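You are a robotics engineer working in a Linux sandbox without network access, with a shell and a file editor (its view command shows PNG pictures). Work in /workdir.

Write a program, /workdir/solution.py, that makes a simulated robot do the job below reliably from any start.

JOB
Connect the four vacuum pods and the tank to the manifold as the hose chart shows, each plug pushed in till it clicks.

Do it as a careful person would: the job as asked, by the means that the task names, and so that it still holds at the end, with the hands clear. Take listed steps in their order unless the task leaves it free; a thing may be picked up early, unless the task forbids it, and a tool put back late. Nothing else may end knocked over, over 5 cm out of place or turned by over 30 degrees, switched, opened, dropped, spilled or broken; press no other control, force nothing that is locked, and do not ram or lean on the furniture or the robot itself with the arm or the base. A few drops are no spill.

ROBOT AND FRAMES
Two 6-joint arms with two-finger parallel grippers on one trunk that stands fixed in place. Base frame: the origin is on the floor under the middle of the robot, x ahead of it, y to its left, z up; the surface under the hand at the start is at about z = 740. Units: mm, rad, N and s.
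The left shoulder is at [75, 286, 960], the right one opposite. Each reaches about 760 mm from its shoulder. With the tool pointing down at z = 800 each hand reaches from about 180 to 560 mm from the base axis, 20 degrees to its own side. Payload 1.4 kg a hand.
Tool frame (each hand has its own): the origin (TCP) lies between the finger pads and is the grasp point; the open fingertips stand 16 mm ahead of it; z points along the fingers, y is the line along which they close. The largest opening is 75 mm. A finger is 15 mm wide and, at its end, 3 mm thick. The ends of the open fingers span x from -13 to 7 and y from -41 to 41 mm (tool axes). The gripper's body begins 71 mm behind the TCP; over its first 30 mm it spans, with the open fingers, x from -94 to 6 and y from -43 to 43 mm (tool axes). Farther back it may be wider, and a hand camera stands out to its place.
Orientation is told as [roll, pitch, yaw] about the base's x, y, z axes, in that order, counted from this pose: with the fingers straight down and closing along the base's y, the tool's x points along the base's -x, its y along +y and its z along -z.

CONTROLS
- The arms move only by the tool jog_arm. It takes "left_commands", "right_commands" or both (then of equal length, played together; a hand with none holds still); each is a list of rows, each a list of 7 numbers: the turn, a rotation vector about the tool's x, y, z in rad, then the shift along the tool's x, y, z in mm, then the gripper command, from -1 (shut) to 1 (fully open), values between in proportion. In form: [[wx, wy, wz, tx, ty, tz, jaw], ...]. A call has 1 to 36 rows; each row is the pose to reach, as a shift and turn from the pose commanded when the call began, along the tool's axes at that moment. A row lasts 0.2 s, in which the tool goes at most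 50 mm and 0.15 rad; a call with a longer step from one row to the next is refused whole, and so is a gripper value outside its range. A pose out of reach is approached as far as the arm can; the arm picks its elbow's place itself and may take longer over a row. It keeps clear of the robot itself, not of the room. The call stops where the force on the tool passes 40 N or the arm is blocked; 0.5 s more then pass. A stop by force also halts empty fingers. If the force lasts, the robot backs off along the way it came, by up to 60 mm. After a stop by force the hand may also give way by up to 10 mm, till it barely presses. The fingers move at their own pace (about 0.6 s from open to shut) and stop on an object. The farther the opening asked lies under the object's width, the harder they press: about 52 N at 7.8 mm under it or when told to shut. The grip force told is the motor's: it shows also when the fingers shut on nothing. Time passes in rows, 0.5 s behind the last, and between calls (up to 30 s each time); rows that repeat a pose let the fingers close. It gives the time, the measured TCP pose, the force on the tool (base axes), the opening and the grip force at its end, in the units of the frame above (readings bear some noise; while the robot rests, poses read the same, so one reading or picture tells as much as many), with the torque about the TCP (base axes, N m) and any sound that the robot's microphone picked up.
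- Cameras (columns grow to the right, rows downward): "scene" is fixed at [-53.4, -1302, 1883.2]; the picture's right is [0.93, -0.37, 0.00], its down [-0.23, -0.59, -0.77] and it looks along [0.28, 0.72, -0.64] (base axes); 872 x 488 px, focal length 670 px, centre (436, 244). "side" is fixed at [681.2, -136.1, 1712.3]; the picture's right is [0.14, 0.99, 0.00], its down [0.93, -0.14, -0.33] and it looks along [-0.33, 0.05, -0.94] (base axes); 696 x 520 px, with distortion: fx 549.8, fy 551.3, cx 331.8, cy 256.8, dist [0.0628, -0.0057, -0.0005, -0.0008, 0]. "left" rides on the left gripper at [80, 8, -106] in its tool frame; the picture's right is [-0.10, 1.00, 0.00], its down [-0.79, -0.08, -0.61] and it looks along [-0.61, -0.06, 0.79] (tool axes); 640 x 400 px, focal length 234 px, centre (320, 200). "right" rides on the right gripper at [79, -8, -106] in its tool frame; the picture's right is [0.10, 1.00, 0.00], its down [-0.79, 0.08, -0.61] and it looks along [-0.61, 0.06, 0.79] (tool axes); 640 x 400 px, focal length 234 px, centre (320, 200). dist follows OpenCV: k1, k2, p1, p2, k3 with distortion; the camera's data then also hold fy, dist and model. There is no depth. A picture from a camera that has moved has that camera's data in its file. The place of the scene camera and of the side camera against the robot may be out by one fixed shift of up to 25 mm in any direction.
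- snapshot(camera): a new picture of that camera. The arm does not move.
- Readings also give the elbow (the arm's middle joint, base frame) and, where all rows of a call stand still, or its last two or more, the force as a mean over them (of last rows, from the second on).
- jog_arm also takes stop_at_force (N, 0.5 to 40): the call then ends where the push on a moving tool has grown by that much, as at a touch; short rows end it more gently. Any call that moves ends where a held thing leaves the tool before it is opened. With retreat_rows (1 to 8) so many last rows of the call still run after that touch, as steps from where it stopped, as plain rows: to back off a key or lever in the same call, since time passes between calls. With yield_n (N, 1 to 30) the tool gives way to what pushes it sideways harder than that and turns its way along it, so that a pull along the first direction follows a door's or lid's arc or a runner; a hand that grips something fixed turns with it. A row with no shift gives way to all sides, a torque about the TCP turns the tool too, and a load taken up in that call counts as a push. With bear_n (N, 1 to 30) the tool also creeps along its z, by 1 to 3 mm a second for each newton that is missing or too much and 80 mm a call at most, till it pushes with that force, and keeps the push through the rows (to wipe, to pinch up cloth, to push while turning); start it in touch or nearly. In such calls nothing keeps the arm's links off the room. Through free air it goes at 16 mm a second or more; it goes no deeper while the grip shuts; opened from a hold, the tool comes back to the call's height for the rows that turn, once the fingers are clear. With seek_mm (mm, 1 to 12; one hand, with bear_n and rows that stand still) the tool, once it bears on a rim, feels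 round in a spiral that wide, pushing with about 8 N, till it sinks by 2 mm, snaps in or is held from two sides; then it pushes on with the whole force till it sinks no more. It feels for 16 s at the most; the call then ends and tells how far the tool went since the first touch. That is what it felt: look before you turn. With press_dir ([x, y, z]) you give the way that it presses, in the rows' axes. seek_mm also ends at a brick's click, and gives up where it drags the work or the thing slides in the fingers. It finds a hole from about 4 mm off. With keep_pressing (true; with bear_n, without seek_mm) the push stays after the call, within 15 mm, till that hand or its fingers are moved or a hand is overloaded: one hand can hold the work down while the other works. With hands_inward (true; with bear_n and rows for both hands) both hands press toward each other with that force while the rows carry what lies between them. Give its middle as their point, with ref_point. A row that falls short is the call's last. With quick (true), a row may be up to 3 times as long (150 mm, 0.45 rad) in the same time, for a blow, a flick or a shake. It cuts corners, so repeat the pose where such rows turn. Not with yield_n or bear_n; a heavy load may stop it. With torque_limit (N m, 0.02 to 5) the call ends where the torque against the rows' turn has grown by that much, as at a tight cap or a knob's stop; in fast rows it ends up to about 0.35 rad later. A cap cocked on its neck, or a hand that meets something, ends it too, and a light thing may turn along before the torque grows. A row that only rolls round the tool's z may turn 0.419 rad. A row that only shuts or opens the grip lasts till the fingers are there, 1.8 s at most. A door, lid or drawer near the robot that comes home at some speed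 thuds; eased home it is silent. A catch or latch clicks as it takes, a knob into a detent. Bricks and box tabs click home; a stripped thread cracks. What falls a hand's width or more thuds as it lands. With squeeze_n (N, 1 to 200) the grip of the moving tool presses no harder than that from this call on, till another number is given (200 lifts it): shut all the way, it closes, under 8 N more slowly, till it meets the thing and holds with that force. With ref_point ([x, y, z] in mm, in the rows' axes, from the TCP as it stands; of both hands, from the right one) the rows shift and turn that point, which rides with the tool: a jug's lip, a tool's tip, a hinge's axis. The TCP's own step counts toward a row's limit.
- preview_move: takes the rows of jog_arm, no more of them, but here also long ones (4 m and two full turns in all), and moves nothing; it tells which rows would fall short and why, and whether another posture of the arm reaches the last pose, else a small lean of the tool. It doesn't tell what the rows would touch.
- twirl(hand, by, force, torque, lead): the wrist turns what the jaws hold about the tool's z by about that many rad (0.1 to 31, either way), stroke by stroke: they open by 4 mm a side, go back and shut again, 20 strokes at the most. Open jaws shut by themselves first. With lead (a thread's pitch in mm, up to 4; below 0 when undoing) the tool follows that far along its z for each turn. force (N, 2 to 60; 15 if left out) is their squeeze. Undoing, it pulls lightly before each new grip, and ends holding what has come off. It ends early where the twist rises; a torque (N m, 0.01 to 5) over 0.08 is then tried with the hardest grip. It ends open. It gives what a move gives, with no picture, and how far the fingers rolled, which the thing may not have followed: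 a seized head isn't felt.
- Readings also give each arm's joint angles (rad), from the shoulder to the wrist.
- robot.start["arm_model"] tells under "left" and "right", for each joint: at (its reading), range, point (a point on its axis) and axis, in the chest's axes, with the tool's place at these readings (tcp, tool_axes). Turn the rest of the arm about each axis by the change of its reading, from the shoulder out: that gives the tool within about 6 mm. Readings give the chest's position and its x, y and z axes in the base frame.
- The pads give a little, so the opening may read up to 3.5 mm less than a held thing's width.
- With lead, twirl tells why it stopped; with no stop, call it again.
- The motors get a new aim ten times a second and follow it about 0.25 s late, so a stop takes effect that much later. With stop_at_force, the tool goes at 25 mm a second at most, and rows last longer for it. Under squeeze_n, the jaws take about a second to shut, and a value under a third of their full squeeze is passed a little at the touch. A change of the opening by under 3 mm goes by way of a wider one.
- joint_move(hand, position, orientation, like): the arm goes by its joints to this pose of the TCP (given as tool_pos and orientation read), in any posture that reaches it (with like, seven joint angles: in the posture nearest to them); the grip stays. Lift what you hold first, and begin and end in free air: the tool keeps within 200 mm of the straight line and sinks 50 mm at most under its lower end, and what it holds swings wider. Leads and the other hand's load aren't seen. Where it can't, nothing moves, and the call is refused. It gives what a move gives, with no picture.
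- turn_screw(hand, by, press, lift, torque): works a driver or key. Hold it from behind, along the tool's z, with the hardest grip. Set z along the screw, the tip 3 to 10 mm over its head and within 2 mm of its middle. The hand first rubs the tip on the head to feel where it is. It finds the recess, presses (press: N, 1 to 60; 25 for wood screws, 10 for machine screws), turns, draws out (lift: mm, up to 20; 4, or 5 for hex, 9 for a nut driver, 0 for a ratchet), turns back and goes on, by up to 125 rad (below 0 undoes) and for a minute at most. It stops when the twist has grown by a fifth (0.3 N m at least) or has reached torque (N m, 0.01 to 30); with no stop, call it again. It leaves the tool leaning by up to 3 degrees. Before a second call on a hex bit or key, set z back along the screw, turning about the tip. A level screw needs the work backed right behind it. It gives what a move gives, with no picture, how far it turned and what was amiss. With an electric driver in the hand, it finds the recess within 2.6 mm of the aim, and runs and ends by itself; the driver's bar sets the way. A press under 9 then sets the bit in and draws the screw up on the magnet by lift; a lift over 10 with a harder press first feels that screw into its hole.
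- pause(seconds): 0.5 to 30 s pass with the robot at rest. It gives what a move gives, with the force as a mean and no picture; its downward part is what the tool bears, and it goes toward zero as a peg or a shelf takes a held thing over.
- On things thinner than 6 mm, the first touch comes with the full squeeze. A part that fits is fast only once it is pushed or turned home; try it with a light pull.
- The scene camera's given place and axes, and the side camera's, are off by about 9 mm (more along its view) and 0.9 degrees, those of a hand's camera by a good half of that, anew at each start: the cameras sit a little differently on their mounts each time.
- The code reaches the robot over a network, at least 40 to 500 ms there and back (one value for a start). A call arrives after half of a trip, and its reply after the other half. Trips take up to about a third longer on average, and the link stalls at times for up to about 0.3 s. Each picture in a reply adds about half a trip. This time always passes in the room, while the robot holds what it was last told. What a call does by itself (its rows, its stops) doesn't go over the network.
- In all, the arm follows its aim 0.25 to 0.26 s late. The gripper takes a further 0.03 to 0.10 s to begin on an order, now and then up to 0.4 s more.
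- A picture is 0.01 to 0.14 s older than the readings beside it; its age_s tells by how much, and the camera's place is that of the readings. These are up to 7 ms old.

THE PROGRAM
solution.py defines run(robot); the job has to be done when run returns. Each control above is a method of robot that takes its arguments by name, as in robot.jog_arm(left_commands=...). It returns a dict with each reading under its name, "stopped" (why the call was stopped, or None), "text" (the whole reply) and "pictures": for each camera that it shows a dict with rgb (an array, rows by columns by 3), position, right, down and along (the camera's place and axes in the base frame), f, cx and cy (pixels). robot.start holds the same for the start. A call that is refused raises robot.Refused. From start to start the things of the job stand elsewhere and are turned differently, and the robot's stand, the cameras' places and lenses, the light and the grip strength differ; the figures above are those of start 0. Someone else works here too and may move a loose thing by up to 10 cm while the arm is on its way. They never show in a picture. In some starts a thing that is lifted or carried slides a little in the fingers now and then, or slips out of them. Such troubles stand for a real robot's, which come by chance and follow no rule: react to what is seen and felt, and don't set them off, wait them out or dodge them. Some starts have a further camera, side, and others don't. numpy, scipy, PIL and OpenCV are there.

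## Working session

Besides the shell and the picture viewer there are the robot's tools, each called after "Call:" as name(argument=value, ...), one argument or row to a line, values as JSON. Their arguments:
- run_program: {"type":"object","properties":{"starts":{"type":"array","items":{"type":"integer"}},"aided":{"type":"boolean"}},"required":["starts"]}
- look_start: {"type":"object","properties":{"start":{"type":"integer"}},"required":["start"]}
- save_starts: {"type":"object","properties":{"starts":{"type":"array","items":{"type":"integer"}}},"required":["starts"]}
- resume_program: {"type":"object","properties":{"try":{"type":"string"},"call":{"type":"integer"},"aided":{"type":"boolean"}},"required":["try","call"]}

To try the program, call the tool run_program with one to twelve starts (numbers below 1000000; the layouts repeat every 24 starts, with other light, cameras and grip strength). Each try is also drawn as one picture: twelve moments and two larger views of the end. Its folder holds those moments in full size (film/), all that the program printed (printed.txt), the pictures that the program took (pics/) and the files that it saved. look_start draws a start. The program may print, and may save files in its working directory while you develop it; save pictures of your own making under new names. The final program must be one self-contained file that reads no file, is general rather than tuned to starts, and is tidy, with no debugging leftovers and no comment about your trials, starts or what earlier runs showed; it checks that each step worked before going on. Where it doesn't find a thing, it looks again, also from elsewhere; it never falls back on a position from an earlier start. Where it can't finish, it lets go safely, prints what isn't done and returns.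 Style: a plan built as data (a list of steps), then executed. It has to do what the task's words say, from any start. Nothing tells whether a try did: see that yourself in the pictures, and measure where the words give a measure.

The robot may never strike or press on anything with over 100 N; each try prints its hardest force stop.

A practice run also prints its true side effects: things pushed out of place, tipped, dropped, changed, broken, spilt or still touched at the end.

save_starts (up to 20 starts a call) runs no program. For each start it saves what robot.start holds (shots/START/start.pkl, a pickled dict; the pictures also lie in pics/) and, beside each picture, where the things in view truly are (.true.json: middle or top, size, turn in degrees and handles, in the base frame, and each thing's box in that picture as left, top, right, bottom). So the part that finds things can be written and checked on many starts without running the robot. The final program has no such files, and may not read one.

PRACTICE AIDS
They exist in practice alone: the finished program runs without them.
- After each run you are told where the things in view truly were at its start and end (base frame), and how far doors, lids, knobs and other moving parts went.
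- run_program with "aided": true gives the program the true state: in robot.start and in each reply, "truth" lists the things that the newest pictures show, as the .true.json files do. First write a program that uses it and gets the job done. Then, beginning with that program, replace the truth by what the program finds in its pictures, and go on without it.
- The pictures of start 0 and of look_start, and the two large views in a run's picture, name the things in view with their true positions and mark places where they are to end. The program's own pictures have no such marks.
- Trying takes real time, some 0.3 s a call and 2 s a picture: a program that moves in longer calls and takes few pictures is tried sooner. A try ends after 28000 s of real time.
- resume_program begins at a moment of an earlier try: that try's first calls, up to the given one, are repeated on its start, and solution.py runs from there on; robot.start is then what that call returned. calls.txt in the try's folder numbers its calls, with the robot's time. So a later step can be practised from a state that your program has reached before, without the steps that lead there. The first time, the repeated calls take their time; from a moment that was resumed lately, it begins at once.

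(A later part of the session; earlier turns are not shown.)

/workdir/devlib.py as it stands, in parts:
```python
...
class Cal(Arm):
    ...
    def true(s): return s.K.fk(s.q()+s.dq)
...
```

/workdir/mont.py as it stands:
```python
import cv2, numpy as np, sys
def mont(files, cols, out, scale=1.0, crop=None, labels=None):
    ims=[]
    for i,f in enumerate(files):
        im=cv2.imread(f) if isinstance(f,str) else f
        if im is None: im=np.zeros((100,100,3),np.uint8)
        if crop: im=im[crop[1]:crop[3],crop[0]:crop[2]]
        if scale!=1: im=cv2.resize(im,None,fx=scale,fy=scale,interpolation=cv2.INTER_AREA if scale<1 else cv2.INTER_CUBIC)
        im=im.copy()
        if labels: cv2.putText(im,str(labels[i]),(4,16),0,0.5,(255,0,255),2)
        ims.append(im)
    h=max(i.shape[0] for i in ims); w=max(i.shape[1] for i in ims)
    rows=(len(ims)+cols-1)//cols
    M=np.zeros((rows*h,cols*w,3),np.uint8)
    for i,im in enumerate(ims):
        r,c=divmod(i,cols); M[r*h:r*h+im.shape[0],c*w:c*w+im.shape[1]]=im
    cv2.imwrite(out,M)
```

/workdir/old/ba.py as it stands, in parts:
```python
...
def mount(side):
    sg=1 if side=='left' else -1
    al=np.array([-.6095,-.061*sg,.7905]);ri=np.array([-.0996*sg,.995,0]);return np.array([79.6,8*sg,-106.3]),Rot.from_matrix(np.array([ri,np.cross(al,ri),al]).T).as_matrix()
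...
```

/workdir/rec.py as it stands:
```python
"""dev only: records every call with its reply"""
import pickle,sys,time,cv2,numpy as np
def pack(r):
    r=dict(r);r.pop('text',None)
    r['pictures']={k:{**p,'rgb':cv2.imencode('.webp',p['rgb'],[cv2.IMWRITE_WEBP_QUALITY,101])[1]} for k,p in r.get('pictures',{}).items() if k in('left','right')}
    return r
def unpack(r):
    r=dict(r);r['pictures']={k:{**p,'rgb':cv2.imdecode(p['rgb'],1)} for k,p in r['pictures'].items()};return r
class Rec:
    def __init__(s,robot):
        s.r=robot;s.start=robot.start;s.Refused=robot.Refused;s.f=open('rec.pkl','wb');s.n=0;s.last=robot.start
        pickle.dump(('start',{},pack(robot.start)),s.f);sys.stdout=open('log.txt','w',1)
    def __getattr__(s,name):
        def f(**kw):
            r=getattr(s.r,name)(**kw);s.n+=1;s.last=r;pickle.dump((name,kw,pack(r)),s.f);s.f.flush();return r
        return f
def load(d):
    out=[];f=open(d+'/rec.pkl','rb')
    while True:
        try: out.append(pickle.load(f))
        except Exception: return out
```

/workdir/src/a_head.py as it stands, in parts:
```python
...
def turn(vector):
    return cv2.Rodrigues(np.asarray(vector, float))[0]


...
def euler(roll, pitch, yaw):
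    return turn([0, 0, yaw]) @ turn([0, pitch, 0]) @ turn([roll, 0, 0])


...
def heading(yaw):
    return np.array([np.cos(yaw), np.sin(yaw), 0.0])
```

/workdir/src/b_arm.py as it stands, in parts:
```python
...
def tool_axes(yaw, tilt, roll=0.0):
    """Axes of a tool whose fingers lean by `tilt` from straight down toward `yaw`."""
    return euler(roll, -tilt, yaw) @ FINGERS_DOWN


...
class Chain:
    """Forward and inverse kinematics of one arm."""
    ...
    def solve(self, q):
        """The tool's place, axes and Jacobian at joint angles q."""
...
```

View /workdir/v/a.png

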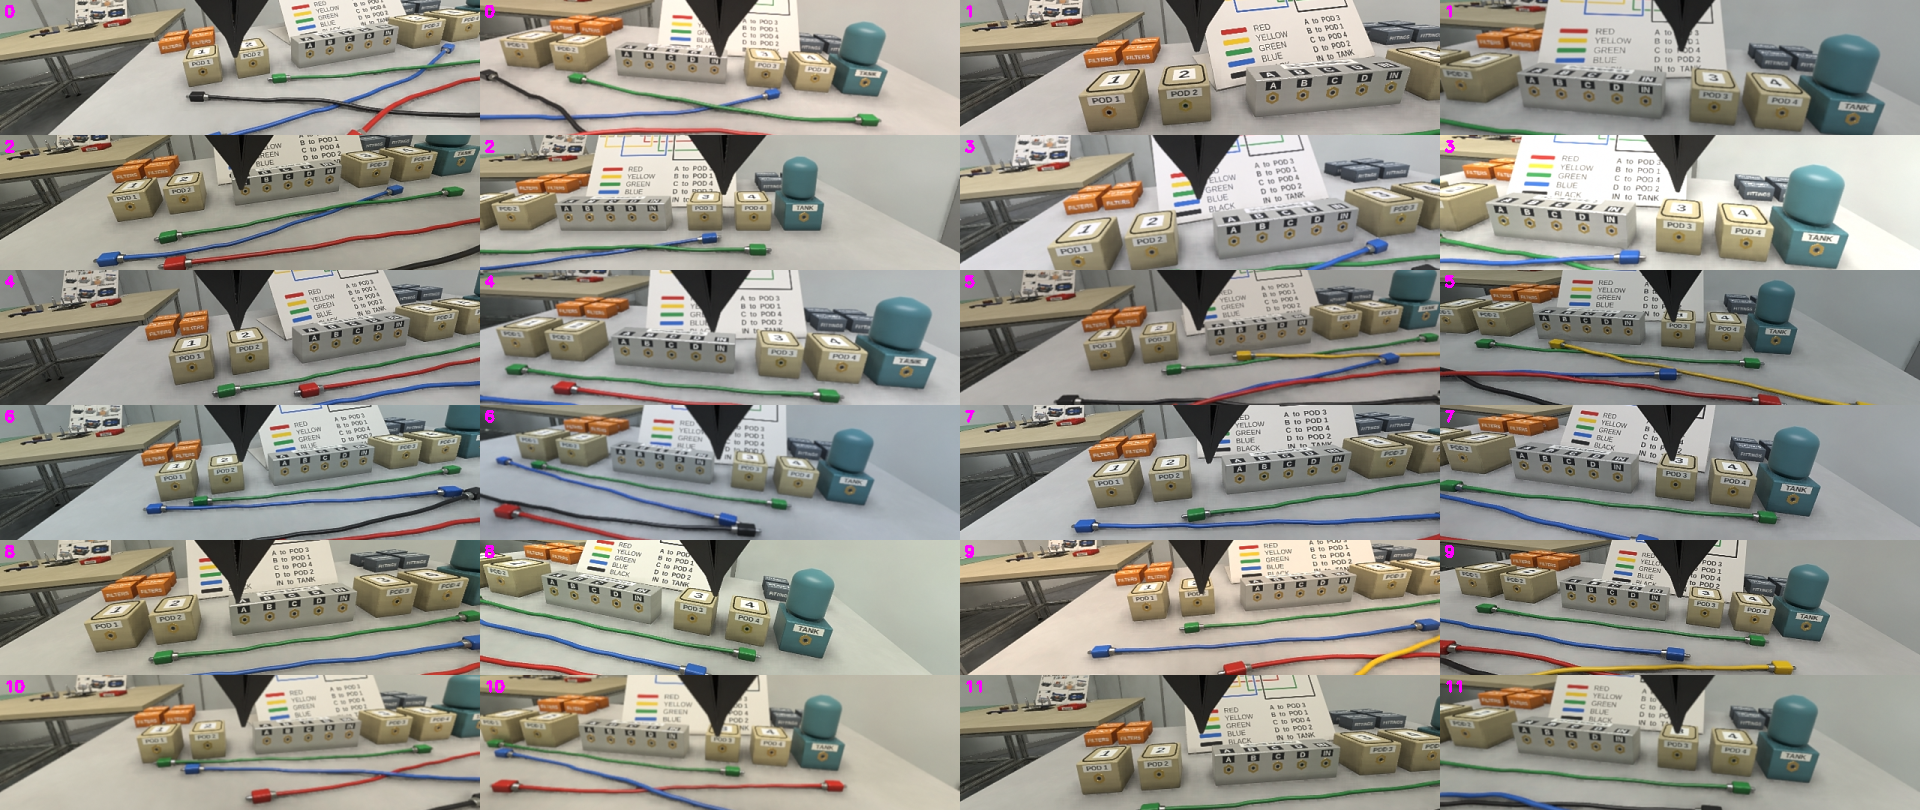

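View /workdir/v/b.png

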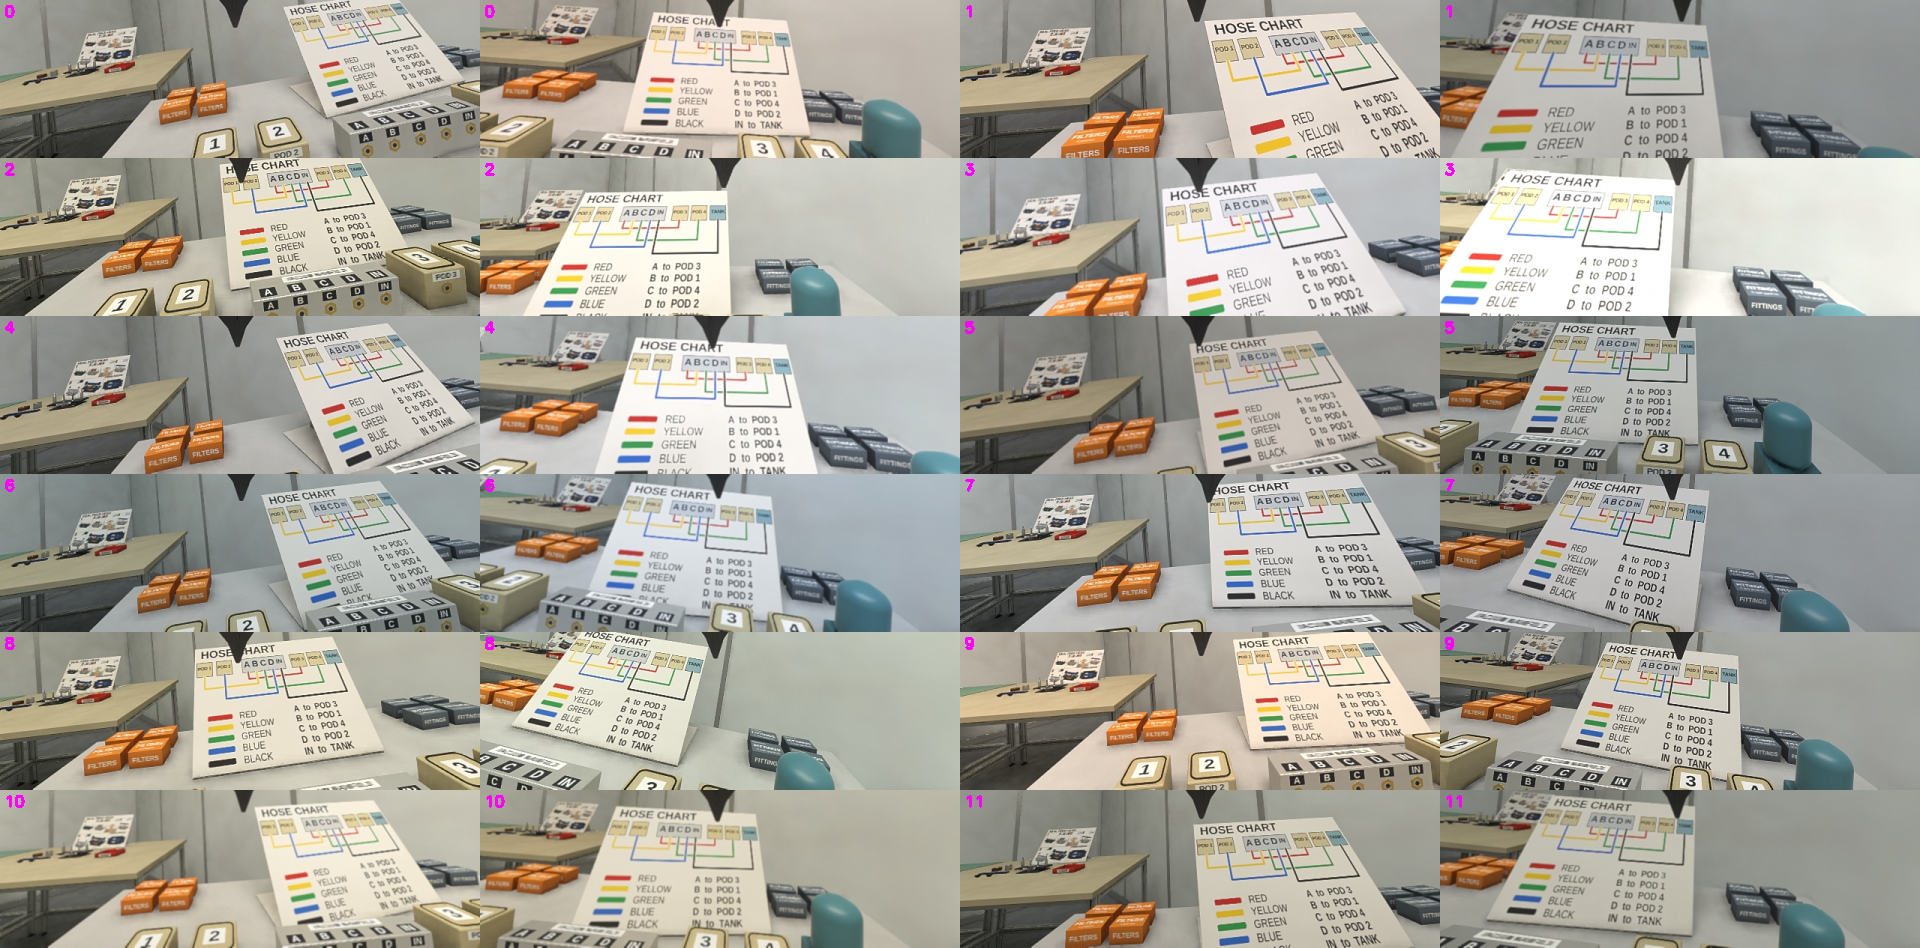

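```bash
cd /workdir && cat > src/c_view.py <<'E'
# ---------------------------------------------------------------- pictures

HUES = {"red": 2, "yellow": 50, "green": 133, "blue": 219}
COLOURS = [*HUES, "black"]
FINGERTIP = np.array([6.5, 1.8, 15.5])  # rear corner of a fingertip, y counted from its pad
FINGER = np.array([(x, y, z) for xs, ys, z in (((-5, 6.5), (0, 3.5), 15.5), ((-33, 6.5), (0, 10), -20),
                                               ((-66, 6.5), (0, 27), -45), ((-90, 6.5), (0, 30), -62))
                   for x in xs for y in ys], float)
PALM = np.array([(x, y, z) for x in (-94, 20) for y in (-56, 56) for z in (-58, -85)], float)


def sample(image, pixels):
    """Image values at sub-pixel places; NaN outside the picture."""
    grid = pixels.reshape(-1, pixels.shape[-2], 2).astype(np.float32)
    values = cv2.remap(image, grid, None, cv2.INTER_LINEAR, borderMode=cv2.BORDER_CONSTANT, borderValue=[np.nan] * 4)
    return values.reshape(pixels.shape[:-1] + image.shape[2:])


def bench_white(rgb):
    """The colour of the bare bench in a picture that looks down on it."""
    pixels = rgb[:160:3, ::3].reshape(-1, 3).astype(np.float32)
    return np.median(pixels[pixels.min(1) >= np.median(pixels.min(1))], axis=0)


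class View:
    """A hand camera's picture, scaled so that the bench is white, and where it was taken."""

    def __init__(self, picture, white, gap):
        self.rgb = picture["rgb"].astype(np.float32) / white
        self.hue, self.saturation, self.value = cv2.split(cv2.cvtColor(self.rgb, cv2.COLOR_RGB2HSV))
        self.chroma = self.saturation * self.value
        self.focus = picture["f"]
        self.centre = np.array([picture["cx"], picture["cy"]]) - 0.5
        self.gap = gap
        self.place = self.axes = self.tool_place = self.tool_axes = self.blind = None
        self.shares = {}

    def project(self, points):
        local = (points - self.place) @ self.axes
        return local[..., :2] / np.maximum(local[..., 2:], 1) * self.focus + self.centre

    def rays(self, pixels):
        flat = (pixels - self.centre) / self.focus
        return np.concatenate([flat, np.ones_like(flat[..., :1])], -1) @ self.axes.T

    def on_plane(self, pixels, point, normal):
        """Where the pixels' rays meet a plane; NaN where they don't."""
        rays = self.rays(pixels)
        reach = ((point - self.place) @ normal) / (rays @ normal + 1e-12)
        return self.place + rays * np.where(reach > 0, reach, np.nan)[..., None]

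    def at(self, image, points):
        """Image values where the points show; NaN behind the gripper."""
        pixels = self.project(points)
        values = sample(image, pixels)
        values[~(sample(self.blind, pixels) < 0.5)] = np.nan
        return values

    def mask_gripper(self):
        """Marks the pixels that the hand itself covers."""
        self.blind = np.zeros(self.value.shape, np.float32)
        fingers = [(FINGER + [0, self.gap / 2, 0]) * [1, side, 1] for side in (-1, 1)]
        for part in [f[k:k + 8] for f in fingers for k in (0, 4, 8)] + [PALM]:
            pixels = self.project(self.tool_place + part @ self.tool_axes.T)
            cv2.fillConvexPoly(self.blind, cv2.convexHull(pixels.round().astype(np.int32)), 1)
        self.blind = cv2.dilate(self.blind, np.ones((3, 3)))

    def has_hue(self, colour):
        return np.abs((self.hue - HUES[colour] + 180) % 360 - 180) < 18

    def share(self, colour):
        """How much of each pixel a thing of this hose colour fills, from 0 to 1."""
        if colour not in self.shares:
            if colour == "black":
                share = np.clip((0.75 - self.value) / 0.4, 0, 1) * (self.chroma < 0.1)
            else:
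                chroma = self.chroma * self.has_hue(colour)
                full = cv2.dilate(chroma * (self.saturation > (0.42 if colour == "green" else 0.52)), np.ones((5, 5)))
                share = np.clip(chroma / np.maximum(full, 0.01), 0, 1) * (full > 0.12)
            self.shares[colour] = share.astype(np.float32)
        return self.shares[colour]


def find_fingertips(view):
    """Pixels of the two open fingers' tips, or None if something dark lies behind them."""
    tips = view.tool_place + ((FINGERTIP + [0, view.gap / 2, 0]) * [[1, -1, 1], [1, 1, 1]]) @ view.tool_axes.T
    solid = cv2.morphologyEx((view.value < 0.45).astype(np.uint8), cv2.MORPH_OPEN, np.ones((9, 9)))
    found = []
    for u, v in view.project(tips).astype(int):
        rows, columns = np.nonzero(solid[v - 15:v + 50, u - 35:u + 35])
        if not len(rows):
            return None
        u, v = int(columns[rows == rows.min()].mean()) + u - 35, rows.min() + v - 15
        patch = view.value[v - 22:v + 1, u - 12:u + 13]
        ground, finger = np.percentile(patch, 75), np.percentile(patch, 2)
        cover = np.clip((0.85 * ground - patch) / (0.85 * ground - 1.2 * finger + 1e-6), 0, 1)
        width = cover.sum(1)
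        above = np.nonzero(width < 2)[0]
        if ground < 0.6 or not len(above) or not 4 < above[-1] < 19 or width[:above[-1] - 2][-3:].max() > 0.6:
            return None
        k = above[-1]
        across = cover[k + 1:k + 3].sum(0)
        found.append([u - 12 + across @ np.arange(25) / across.sum(), v - 22 + k + (2 - width[k]) / (width[k + 1] - width[k])])
    return np.array(found)


def find_holes(view, face, normal, scales):
    """Pixels of the dark holes in brass nuts on the plane of the fixtures' faces."""
    red = cv2.GaussianBlur(view.rgb[..., 0], (0, 0), 1.2)
    rows, columns = np.nonzero((red == cv2.erode(red, np.ones((5, 5)))) & (red < 0.65) & (view.blind == 0))
    points = view.on_plane(np.c_[columns, rows].astype(float), face, normal)
    points = points[(np.abs(points[:, 2] - face[2]) < 90) & (np.linalg.norm(points - view.place, axis=1) < 620)]
    if not len(points):
        return np.zeros((0, 2))
    across = np.cross(UP, normal)
    angles = np.arange(12) * np.pi / 6
    circle = np.outer(np.cos(angles), across) + np.outer(np.sin(angles), UP)
    disc = np.vstack([radius * circle for radius in np.arange(0.5, 5.6, 0.5)])
    area = np.linalg.norm(disc, axis=1)
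    holes = []
    for scale in scales:
        near = points[np.nanmin(np.nan_to_num(view.at(red, points[:, None] + 7 * scale * circle)), axis=1)
                      > sample(red, view.project(points)[None])[0]]
        for _ in range(5 if len(near) else 0):
            level = view.at(red, near[:, None] + scale * disc)
            weight = np.nan_to_num(np.clip(np.percentile(level, 55, axis=1)[:, None] - level, 0, None)) * area + 1e-9
            near = near + scale * (weight @ disc) / weight.sum(1)[:, None]
        if not len(near):
            continue
        ring = np.nan_to_num(view.at(view.rgb, near[:, None] + 7 * scale * circle))
        core = np.nan_to_num(view.at(view.rgb, near[:, None] + 1.2 * scale * circle), nan=1).mean(1)
        brass = (ring[..., 0] - ring[..., 2]) / np.maximum(ring[..., 0], 0.2)
        golden = np.abs(np.median(ring[..., 1] / np.maximum(ring[..., 0], 0.01), axis=1) - 0.82) < 0.13
        score = np.minimum(np.percentile(brass, 15, axis=1), 1 - core[:, 0] / np.maximum(np.percentile(ring[..., 0], 15, axis=1), 0.1))
        holes += [(s, p) for s, p in zip(score[golden], view.project(near[golden])) if s > 0.2]
    kept = []
    for _, pixel in sorted(holes, key=lambda hole: -hole[0]):
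        if all(np.linalg.norm(pixel - other) > 6 for other in kept):
            kept.append(pixel)
    return np.array(kept).reshape(-1, 2)


E
cat > src/d_map.py <<'E'
# ---------------------------------------------------------------- the fixtures and the arms' errors

# The ports from the robot's left to its right, as they stand and as the chart draws them,
# with their places along the row.
PORTS = {"POD 1": 320, "POD 2": 215, "A": 90, "B": 45, "C": 0, "D": -45, "IN": -90,
         "POD 3": -195, "POD 4": -295, "TANK": -395}
MANIFOLD = ("A", "B", "C", "D", "IN")
PORT_HEIGHT = TABLE + 31


class Map:
    """Kalman filter over each arm's errors and the place of the row of ports.

    An arm has 18 states: fixed joint offsets, joint offsets that wander with the posture,
    and the shift and turn of the camera on its mount. The row has three: x, y and yaw.
    """

    BASE = {"right": 0, "left": 18}
    WANDER = 0.004

    def __init__(self):
        arm = [0.03] * 6 + [self.WANDER] * 6 + [5] * 3 + [0.008] * 3
        self.state = np.r_[np.zeros(36), 500, 0, 0]
        self.cov = np.diag(np.square(arm + arm + [80, 200, 0.05]))
        self.last_posture = {}
        self.row_found = False

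    @property
    def inward(self):
        return heading(self.state[38])

    def port(self, name):
        return self.ports([name])[0]

    def ports(self, names, state=None):
        x, y, yaw = (self.state if state is None else state)[36:]
        return [x, y, PORT_HEIGHT] + np.outer([PORTS[name] for name in names], heading(yaw + np.pi / 2))

    def offsets(self, side):
        base = self.BASE[side]
        return self.state[base:base + 6] + self.state[base + 6:base + 12]

    def moved(self, arm):
        """Lets the wandering offsets fade by how far the arm went since its last picture."""
        way = np.linalg.norm(arm.q - self.last_posture.get(arm.side, arm.q))
        self.last_posture[arm.side] = arm.q
        keep, part = 0.93 * np.exp(-way / 1.5), np.arange(6) + self.BASE[arm.side] + 6
        self.state[part] *= keep
        self.cov[part] *= keep
        self.cov[:, part] *= keep
        self.cov[part, part] += (1 - keep ** 2) * self.WANDER ** 2

    def place(self, view, arm, state):
        """Sets the view's pose; returns how the camera's shift and turn depend on the state."""
        base = self.BASE[arm.side]
        errors = state[base:base + 18]
        view.tool_place, view.tool_axes, jacobian = arm.chain.solve(arm.q + errors[:6] + errors[6:12])
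        lever = view.tool_axes @ (arm.camera_place + errors[12:15])
        view.place, view.axes = view.tool_place + lever, view.tool_axes @ turn(errors[15:]) @ arm.camera_axes
        jacobian[:3] += np.cross(jacobian[3:].T, lever).T
        slope = np.zeros((6, len(state)))
        slope[:, base:base + 12] = np.hstack([jacobian, jacobian])
        slope[:3, base + 12:base + 15] = slope[3:, base + 15:base + 18] = view.tool_axes
        return slope

    @staticmethod
    def pixel_slopes(view, camera_slope, points):
        """How the points' pixels depend on the state through the camera, and on the points."""
        local = (points - view.place) @ view.axes
        by_point = np.array([view.focus / max(z, 1) * np.array([[1, 0, -x / z], [0, 1, -y / z]]) @ view.axes.T
                             for x, y, z in local])
        by_state = [a @ (np.cross(p - view.place, camera_slope[3:].T).T - camera_slope[:3]) for a, p in zip(by_point, points)]
        return np.array(by_state), by_point

    def predict_ports(self, view, arm, state, names):
        camera_slope = self.place(view, arm, state)
        points = self.ports(names, state)
        slopes, by_point = self.pixel_slopes(view, camera_slope, points)
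        slopes[:, :, 36:38] = by_point[:, :, :2]
        slopes[:, :, 38] = np.einsum("kij,kj->ki", by_point, np.cross(UP, points - [*state[36:38], 0]))
        return view.project(points), slopes

    def predict_tips(self, view, arm, state):
        camera_slope = self.place(view, arm, state)
        base = self.BASE[arm.side]
        camera_slope[:, base:base + 12] = 0
        points = view.tool_place + ((FINGERTIP + [0, view.gap / 2, 0]) * [[1, -1, 1], [1, 1, 1]]) @ view.tool_axes.T
        return view.project(points), self.pixel_slopes(view, camera_slope, points)[0]

    def update(self, predict, pixels, noise, state):
        """Takes in measured pixels, iterating from a first guess of the state."""
        for _ in range(5):
            expected, slopes = predict(state)
            slopes = slopes.reshape(-1, len(state))
            spread = slopes @ self.cov @ slopes.T + np.diag(np.repeat(noise, 2) ** 2)
            gain = np.linalg.solve(spread, slopes @ self.cov).T
            state = self.state + gain @ ((pixels - expected).ravel() + slopes @ (state - self.state))
        cov = self.cov - gain @ spread @ gain.T
        self.state, self.cov = state, (cov + cov.T) / 2

    def see_fingertips(self, view, arm):
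        tips = find_fingertips(view)
        if tips is not None:
            self.update(lambda state: self.predict_tips(view, arm, state), tips, [0.5, 0.5], self.state)
        return tips is not None

    def match(self, view, arm, state, names, holes, first):
        """Grows one pairing of a port and a hole into the likeliest set of pairings."""
        expected, slopes = self.predict_ports(view, arm, state, names)
        expected = expected + slopes @ (self.state - state)
        slopes = slopes.reshape(-1, len(state))
        cov = slopes @ self.cov @ slopes.T + np.eye(len(slopes)) * (0.8 if self.row_found else 2.0) ** 2
        pairs, total, count = [], 0.0, len(names)
        while True:
            blocks = cov.reshape(count, 2, count, 2)[range(count), :, range(count)] + 1e-6 * np.eye(2)
            miss = holes - expected[:, None]
            misfit = np.einsum("khi,kij,khj->kh", miss, np.linalg.inv(blocks), miss)
            gain = 8 - 0.5 * np.log(np.abs(np.linalg.det(blocks)))[:, None] - 0.5 * misfit
            gain[misfit > 16] = -np.inf
            for port, hole in pairs:
                gain[port], gain[:, hole] = -np.inf, -np.inf
            port, hole = np.unravel_index(gain.argmax(), gain.shape) if pairs else first
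            if gain[port, hole] == -np.inf:
                return total, pairs
            pairs.append((port, hole))
            total += gain[port, hole]
            link = cov[:, 2 * port:2 * port + 2] @ np.linalg.inv(blocks[port])
            expected = expected + (link @ miss[port, hole]).reshape(-1, 2)
            cov = cov - link @ cov[2 * port:2 * port + 2]

    def see_ports(self, view, arm, names):
        """Corrects the map by those of the named open ports that show; returns their names."""
        face, inward = self.port("C"), self.inward
        holes = find_holes(view, face, inward, (1.0,) if self.row_found else (0.8, 1.0, 1.25))
        if not len(holes) or not names:
            return []
        points = view.on_plane(holes, face, UP)
        expected = view.project(self.ports(names))
        guesses = []
        for port, hole in np.ndindex(len(names), len(holes)):
            state = self.state.copy()
            if self.row_found and np.linalg.norm(expected[port] - holes[hole]) > 70:
                continue
            if not self.row_found:
                if not 300 < points[hole, 0] < 750:
                    continue
                state[36:38] += (points[hole] - self.port(names[port]))[:2]
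            guesses.append((*self.match(view, arm, state, names, holes, (port, hole)), state))
        guesses.sort(key=lambda guess: -guess[0])
        if not guesses or len(guesses[0][1]) < (1 if self.row_found else 6):
            return []
        score, pairs, state = guesses[0]
        rivals = [other for other, other_pairs, _ in guesses if other_pairs and not set(other_pairs) & set(pairs)]
        if score < max(rivals, default=-1.0) + 3:
            return []
        seen = [names[port] for port, _ in pairs]
        ranges = np.linalg.norm(self.ports(seen, state) - view.place, axis=1)
        self.update(lambda guess: self.predict_ports(view, arm, guess, seen), holes[[hole for _, hole in pairs]],
                    0.25 + 0.3 * view.focus / ranges, state)
        self.row_found = True
        return seen


E
cat > off.py <<'E'
"""offline helpers"""
import glob,sys,time,json
from rec import load,unpack
from mont import mont
exec(''.join(open(f).read() for f in sorted(glob.glob('/workdir/src/*.py'))))
np.set_printoptions(suppress=True,linewidth=200,precision=2)
class FArm:
    def __init__(s,start,side):
        s.side=side;s.chain=Chain(start,side);s.read(start);p=start['pictures'][side]
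        s.camera_place=s.R.T@(np.array(p['position'])-s.p);s.camera_axes=s.R.T@Rotation.from_matrix(np.array([p['right'],p['down'],p['along']]).T).as_matrix();s.white=bench_white(p['rgb'])
    def read(s,r):
        s.p=np.array(r[s.side+'_tool_pos']);s.R=euler(*r[s.side+'_orientation'])@FINGERS_DOWN;s.gap=r[s.side+'_finger_gap']
        s.q=s.chain.angles(s.p,s.R,np.array(r[s.side+'_joint angles'])[JOINTS])[0]
def bgr(v,g=200): return np.clip(v.rgb[...,::-1]*g,0,255).astype(np.uint8).copy()
def truth(s):
    T={}
    for f in glob.glob(f'/workdir/shots/{s}/pics/*.true.json'):
        for t in json.load(open(f))['things']:
            if 'plug' in t['name']: T[(t['name'].split()[0],*t['centre'])]=t
    return list(T)
def survey(s,order=(0,1,4,5,6,7,2,3,8,9,10,11),verbose=False):
    L=load(f'/workdir/runs/014_start{s}');st=unpack(L[0][2]);A={k:FArm(st,k) for k in SIDES};M=Map();V={}
    S=[(k['camera'],unpack(r)) for n,k,r in L if n=='snapshot']
    for i in order:
        sd,r=S[i];a=A[sd];a.read(r if sd+'_tool_pos' in r else R_[i]);v=View(r['pictures'][sd],a.white,a.gap);M.moved(a);M.place(v,a,M.state);v.tips=None
        if a.gap>70: v.tips=M.see_fingertips(v,a)
        M.place(v,a,M.state);v.mask_gripper();t=time.time();v.seen=M.see_ports(v,a,list(PORTS)) if i>1 else [];M.place(v,a,M.state);V[i]=v;v.side=sd
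        if verbose: print(i,sd,v.tips,len(v.seen),M.state[36:],'%.2f'%(time.time()-t))
    return M,V,A
E
cat > t1.py <<'E'
from off import *
L=load('runs/014_start3');print({k:v for k,v in L[2][2].items() if k!='pictures'}.keys(),{k:v for k,v in L[2][2]['pictures']['right'].items() if k!='rgb'})
M,V,A=survey(3,verbose=True);ims=[]
for i in(4,5,6,7,10,11):
    v=V[i];im=bgr(v);cv2.drawContours(im,cv2.findContours(v.blind.astype(np.uint8),cv2.RETR_LIST,1)[0],-1,(0,255,0))
    for p in find_holes(v,M.port('C'),M.inward,(1,)): cv2.circle(im,tuple(p.round().astype(int)),7,(255,0,255))
    for p in v.project(M.ports(PORTS)): cv2.circle(im,tuple(p.round().astype(int)),1,(0,0,255),-1)
    ims.append(im[::-1,::-1].copy())
mont(ims,2,'v/a.png')
E
python3 t1.py
```

```text
dict_keys(['stopped', 'taken']) {'position': array([ 219.2, -206.9, 1086.6]), 'right': array([-0.09,  1.  ,  0.  ]), 'down': array([0.79, 0.07, 0.61]), 'along': array([ 0.6 ,  0.06, -0.8 ]), 'f': 234.3, 'cx': 320.0, 'cy': 200.0, 'age_s': 0.021}Traceback (most recent call last):
  File "/workdir/t1.py", line 3, in <module>
    M,V,A=survey(3,verbose=True);ims=[]
          ~~~~~~^^^^^^^^^^^^^^^^
  File "/workdir/off.py", line 25, in survey
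    sd,r=S[i];a=A[sd];a.read(r if sd+'_tool_pos' in r else R_[i]);v=View(r['pictures'][sd],a.white,a.gap);M.moved(a);M.place(v,a,M.state);v.tips=None
                                                           ^^
NameError: name 'R_' is not defined
```

View /workdir/v/a.png

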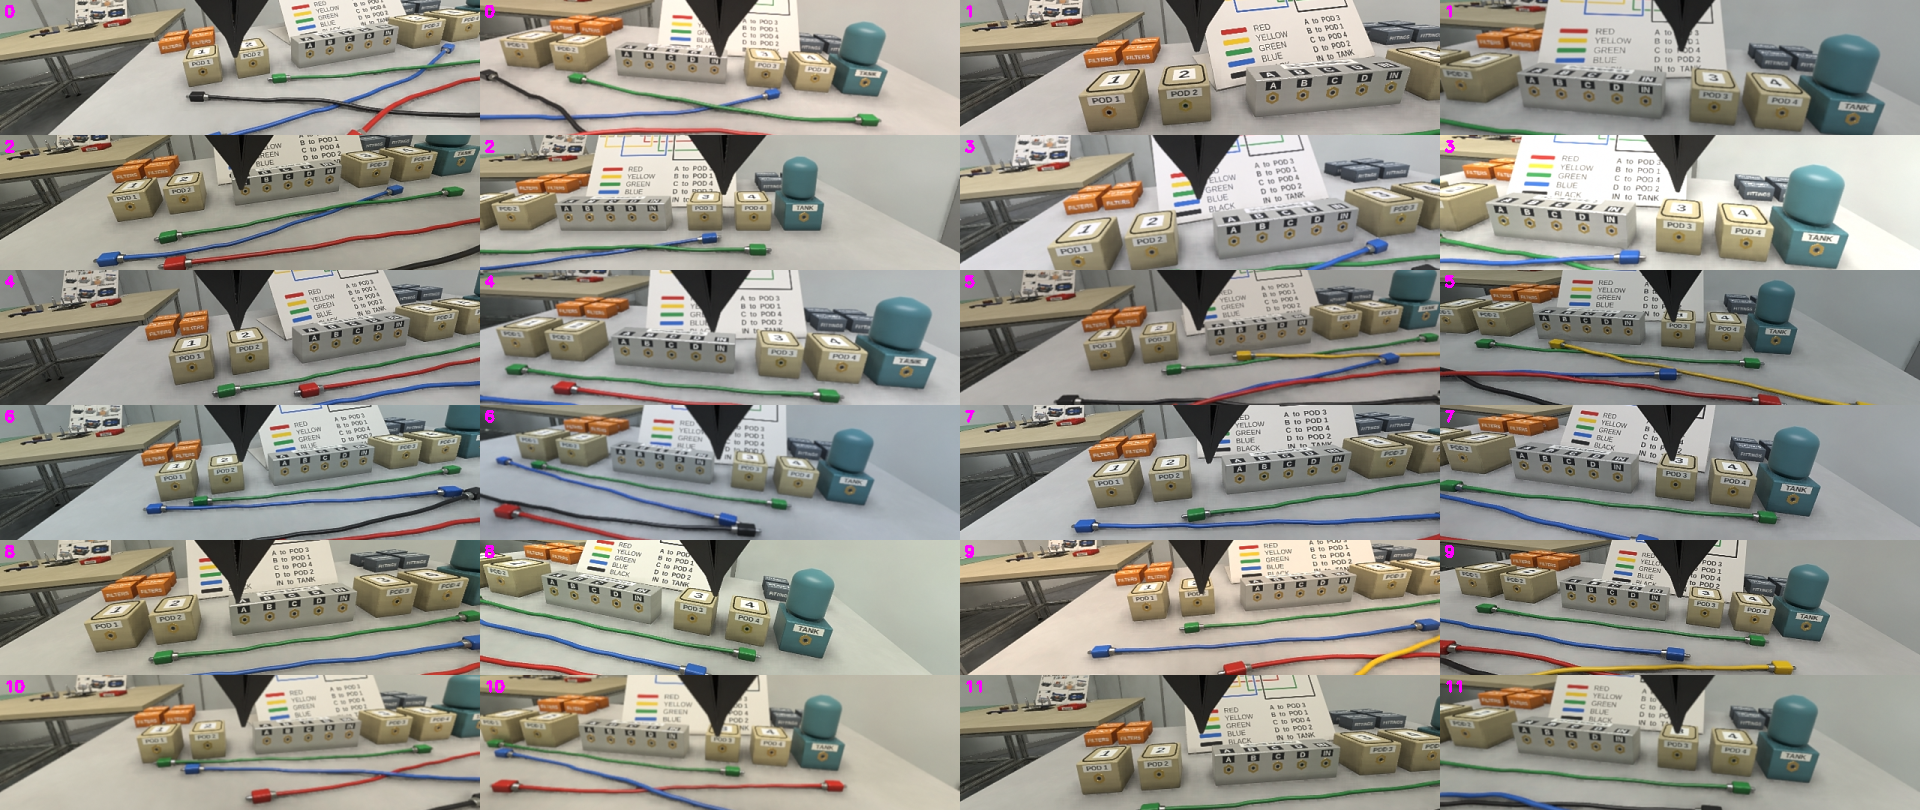

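```bash
cd /workdir && python3 - <<'E'
s=open('off.py').read()
s=s.replace("""    S=[(k['camera'],unpack(r)) for n,k,r in L if n=='snapshot']
""","""    S=[];last=st
    for n,k,r in L:
        if n=='snapshot': S.append((k['camera'],{**last,**unpack(r)}))
        else: last=r
""").replace("a.read(r if sd+'_tool_pos' in r else R_[i]);","a.read(r);dr=r['pictures'][sd]['position']-a.p-a.R@a.camera_place;").replace("V[i]=v;","V[i]=v;v.dr=dr;").replace("print(i,sd,v.tips,","print(i,sd,dr,None if v.tips is None else v.tips,")
open('off.py','w').write(s)
E
sed -i 's/\[5\] \* 3 + \[0.008\] \* 3/[5] * 3 + [0.01] * 3/' src/d_map.py; python3 t1.py
```

```text
dict_keys(['stopped', 'taken']) {'position': array([ 219.2, -206.9, 1086.6]), 'right': array([-0.09,  1.  ,  0.  ]), 'down': array([0.79, 0.07, 0.61]), 'along': array([ 0.6 ,  0.06, -0.8 ]), 'f': 234.3, 'cx': 320.0, 'cy': 200.0, 'age_s': 0.021}
0 right [-0.29 -0.33 -0.26] False 0 [500.   0.   0.] 0.00
1 left [ 0.3   0.39 -0.31] True 0 [500.   0.   0.] 0.00
4 right [-0.26  0.69  0.22] None 8 [423.59  27.2   -0.  ] 0.32
5 left [ 0.6  -0.49  0.39] None 8 [426.15  20.5   -0.01] 0.10
6 right [-0.09 -0.58  0.47] None 5 [425.63  20.25  -0.01] 0.06
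7 left [ 1.28  1.55 -0.09] None 6 [426.43  20.11  -0.01] 0.08
2 right [0.02 0.42 0.88] None 0 [426.43  20.11  -0.01] 0.00
3 left [ 1.84 -0.38  0.57] None 0 [426.43  20.11  -0.01] 0.01
8 right [-0.54  0.12  0.32] True 2 [425.84  20.    -0.01] 0.03
9 left [-0.78  0.05  1.17] True 3 [424.24  21.33  -0.01] 0.05
10 right [0.35 0.83 0.02] True 6 [424.37  21.62  -0.01] 0.10
11 left [-0.09 -0.51  0.32] False 5 [424.44  21.7   -0.01] 0.09
```

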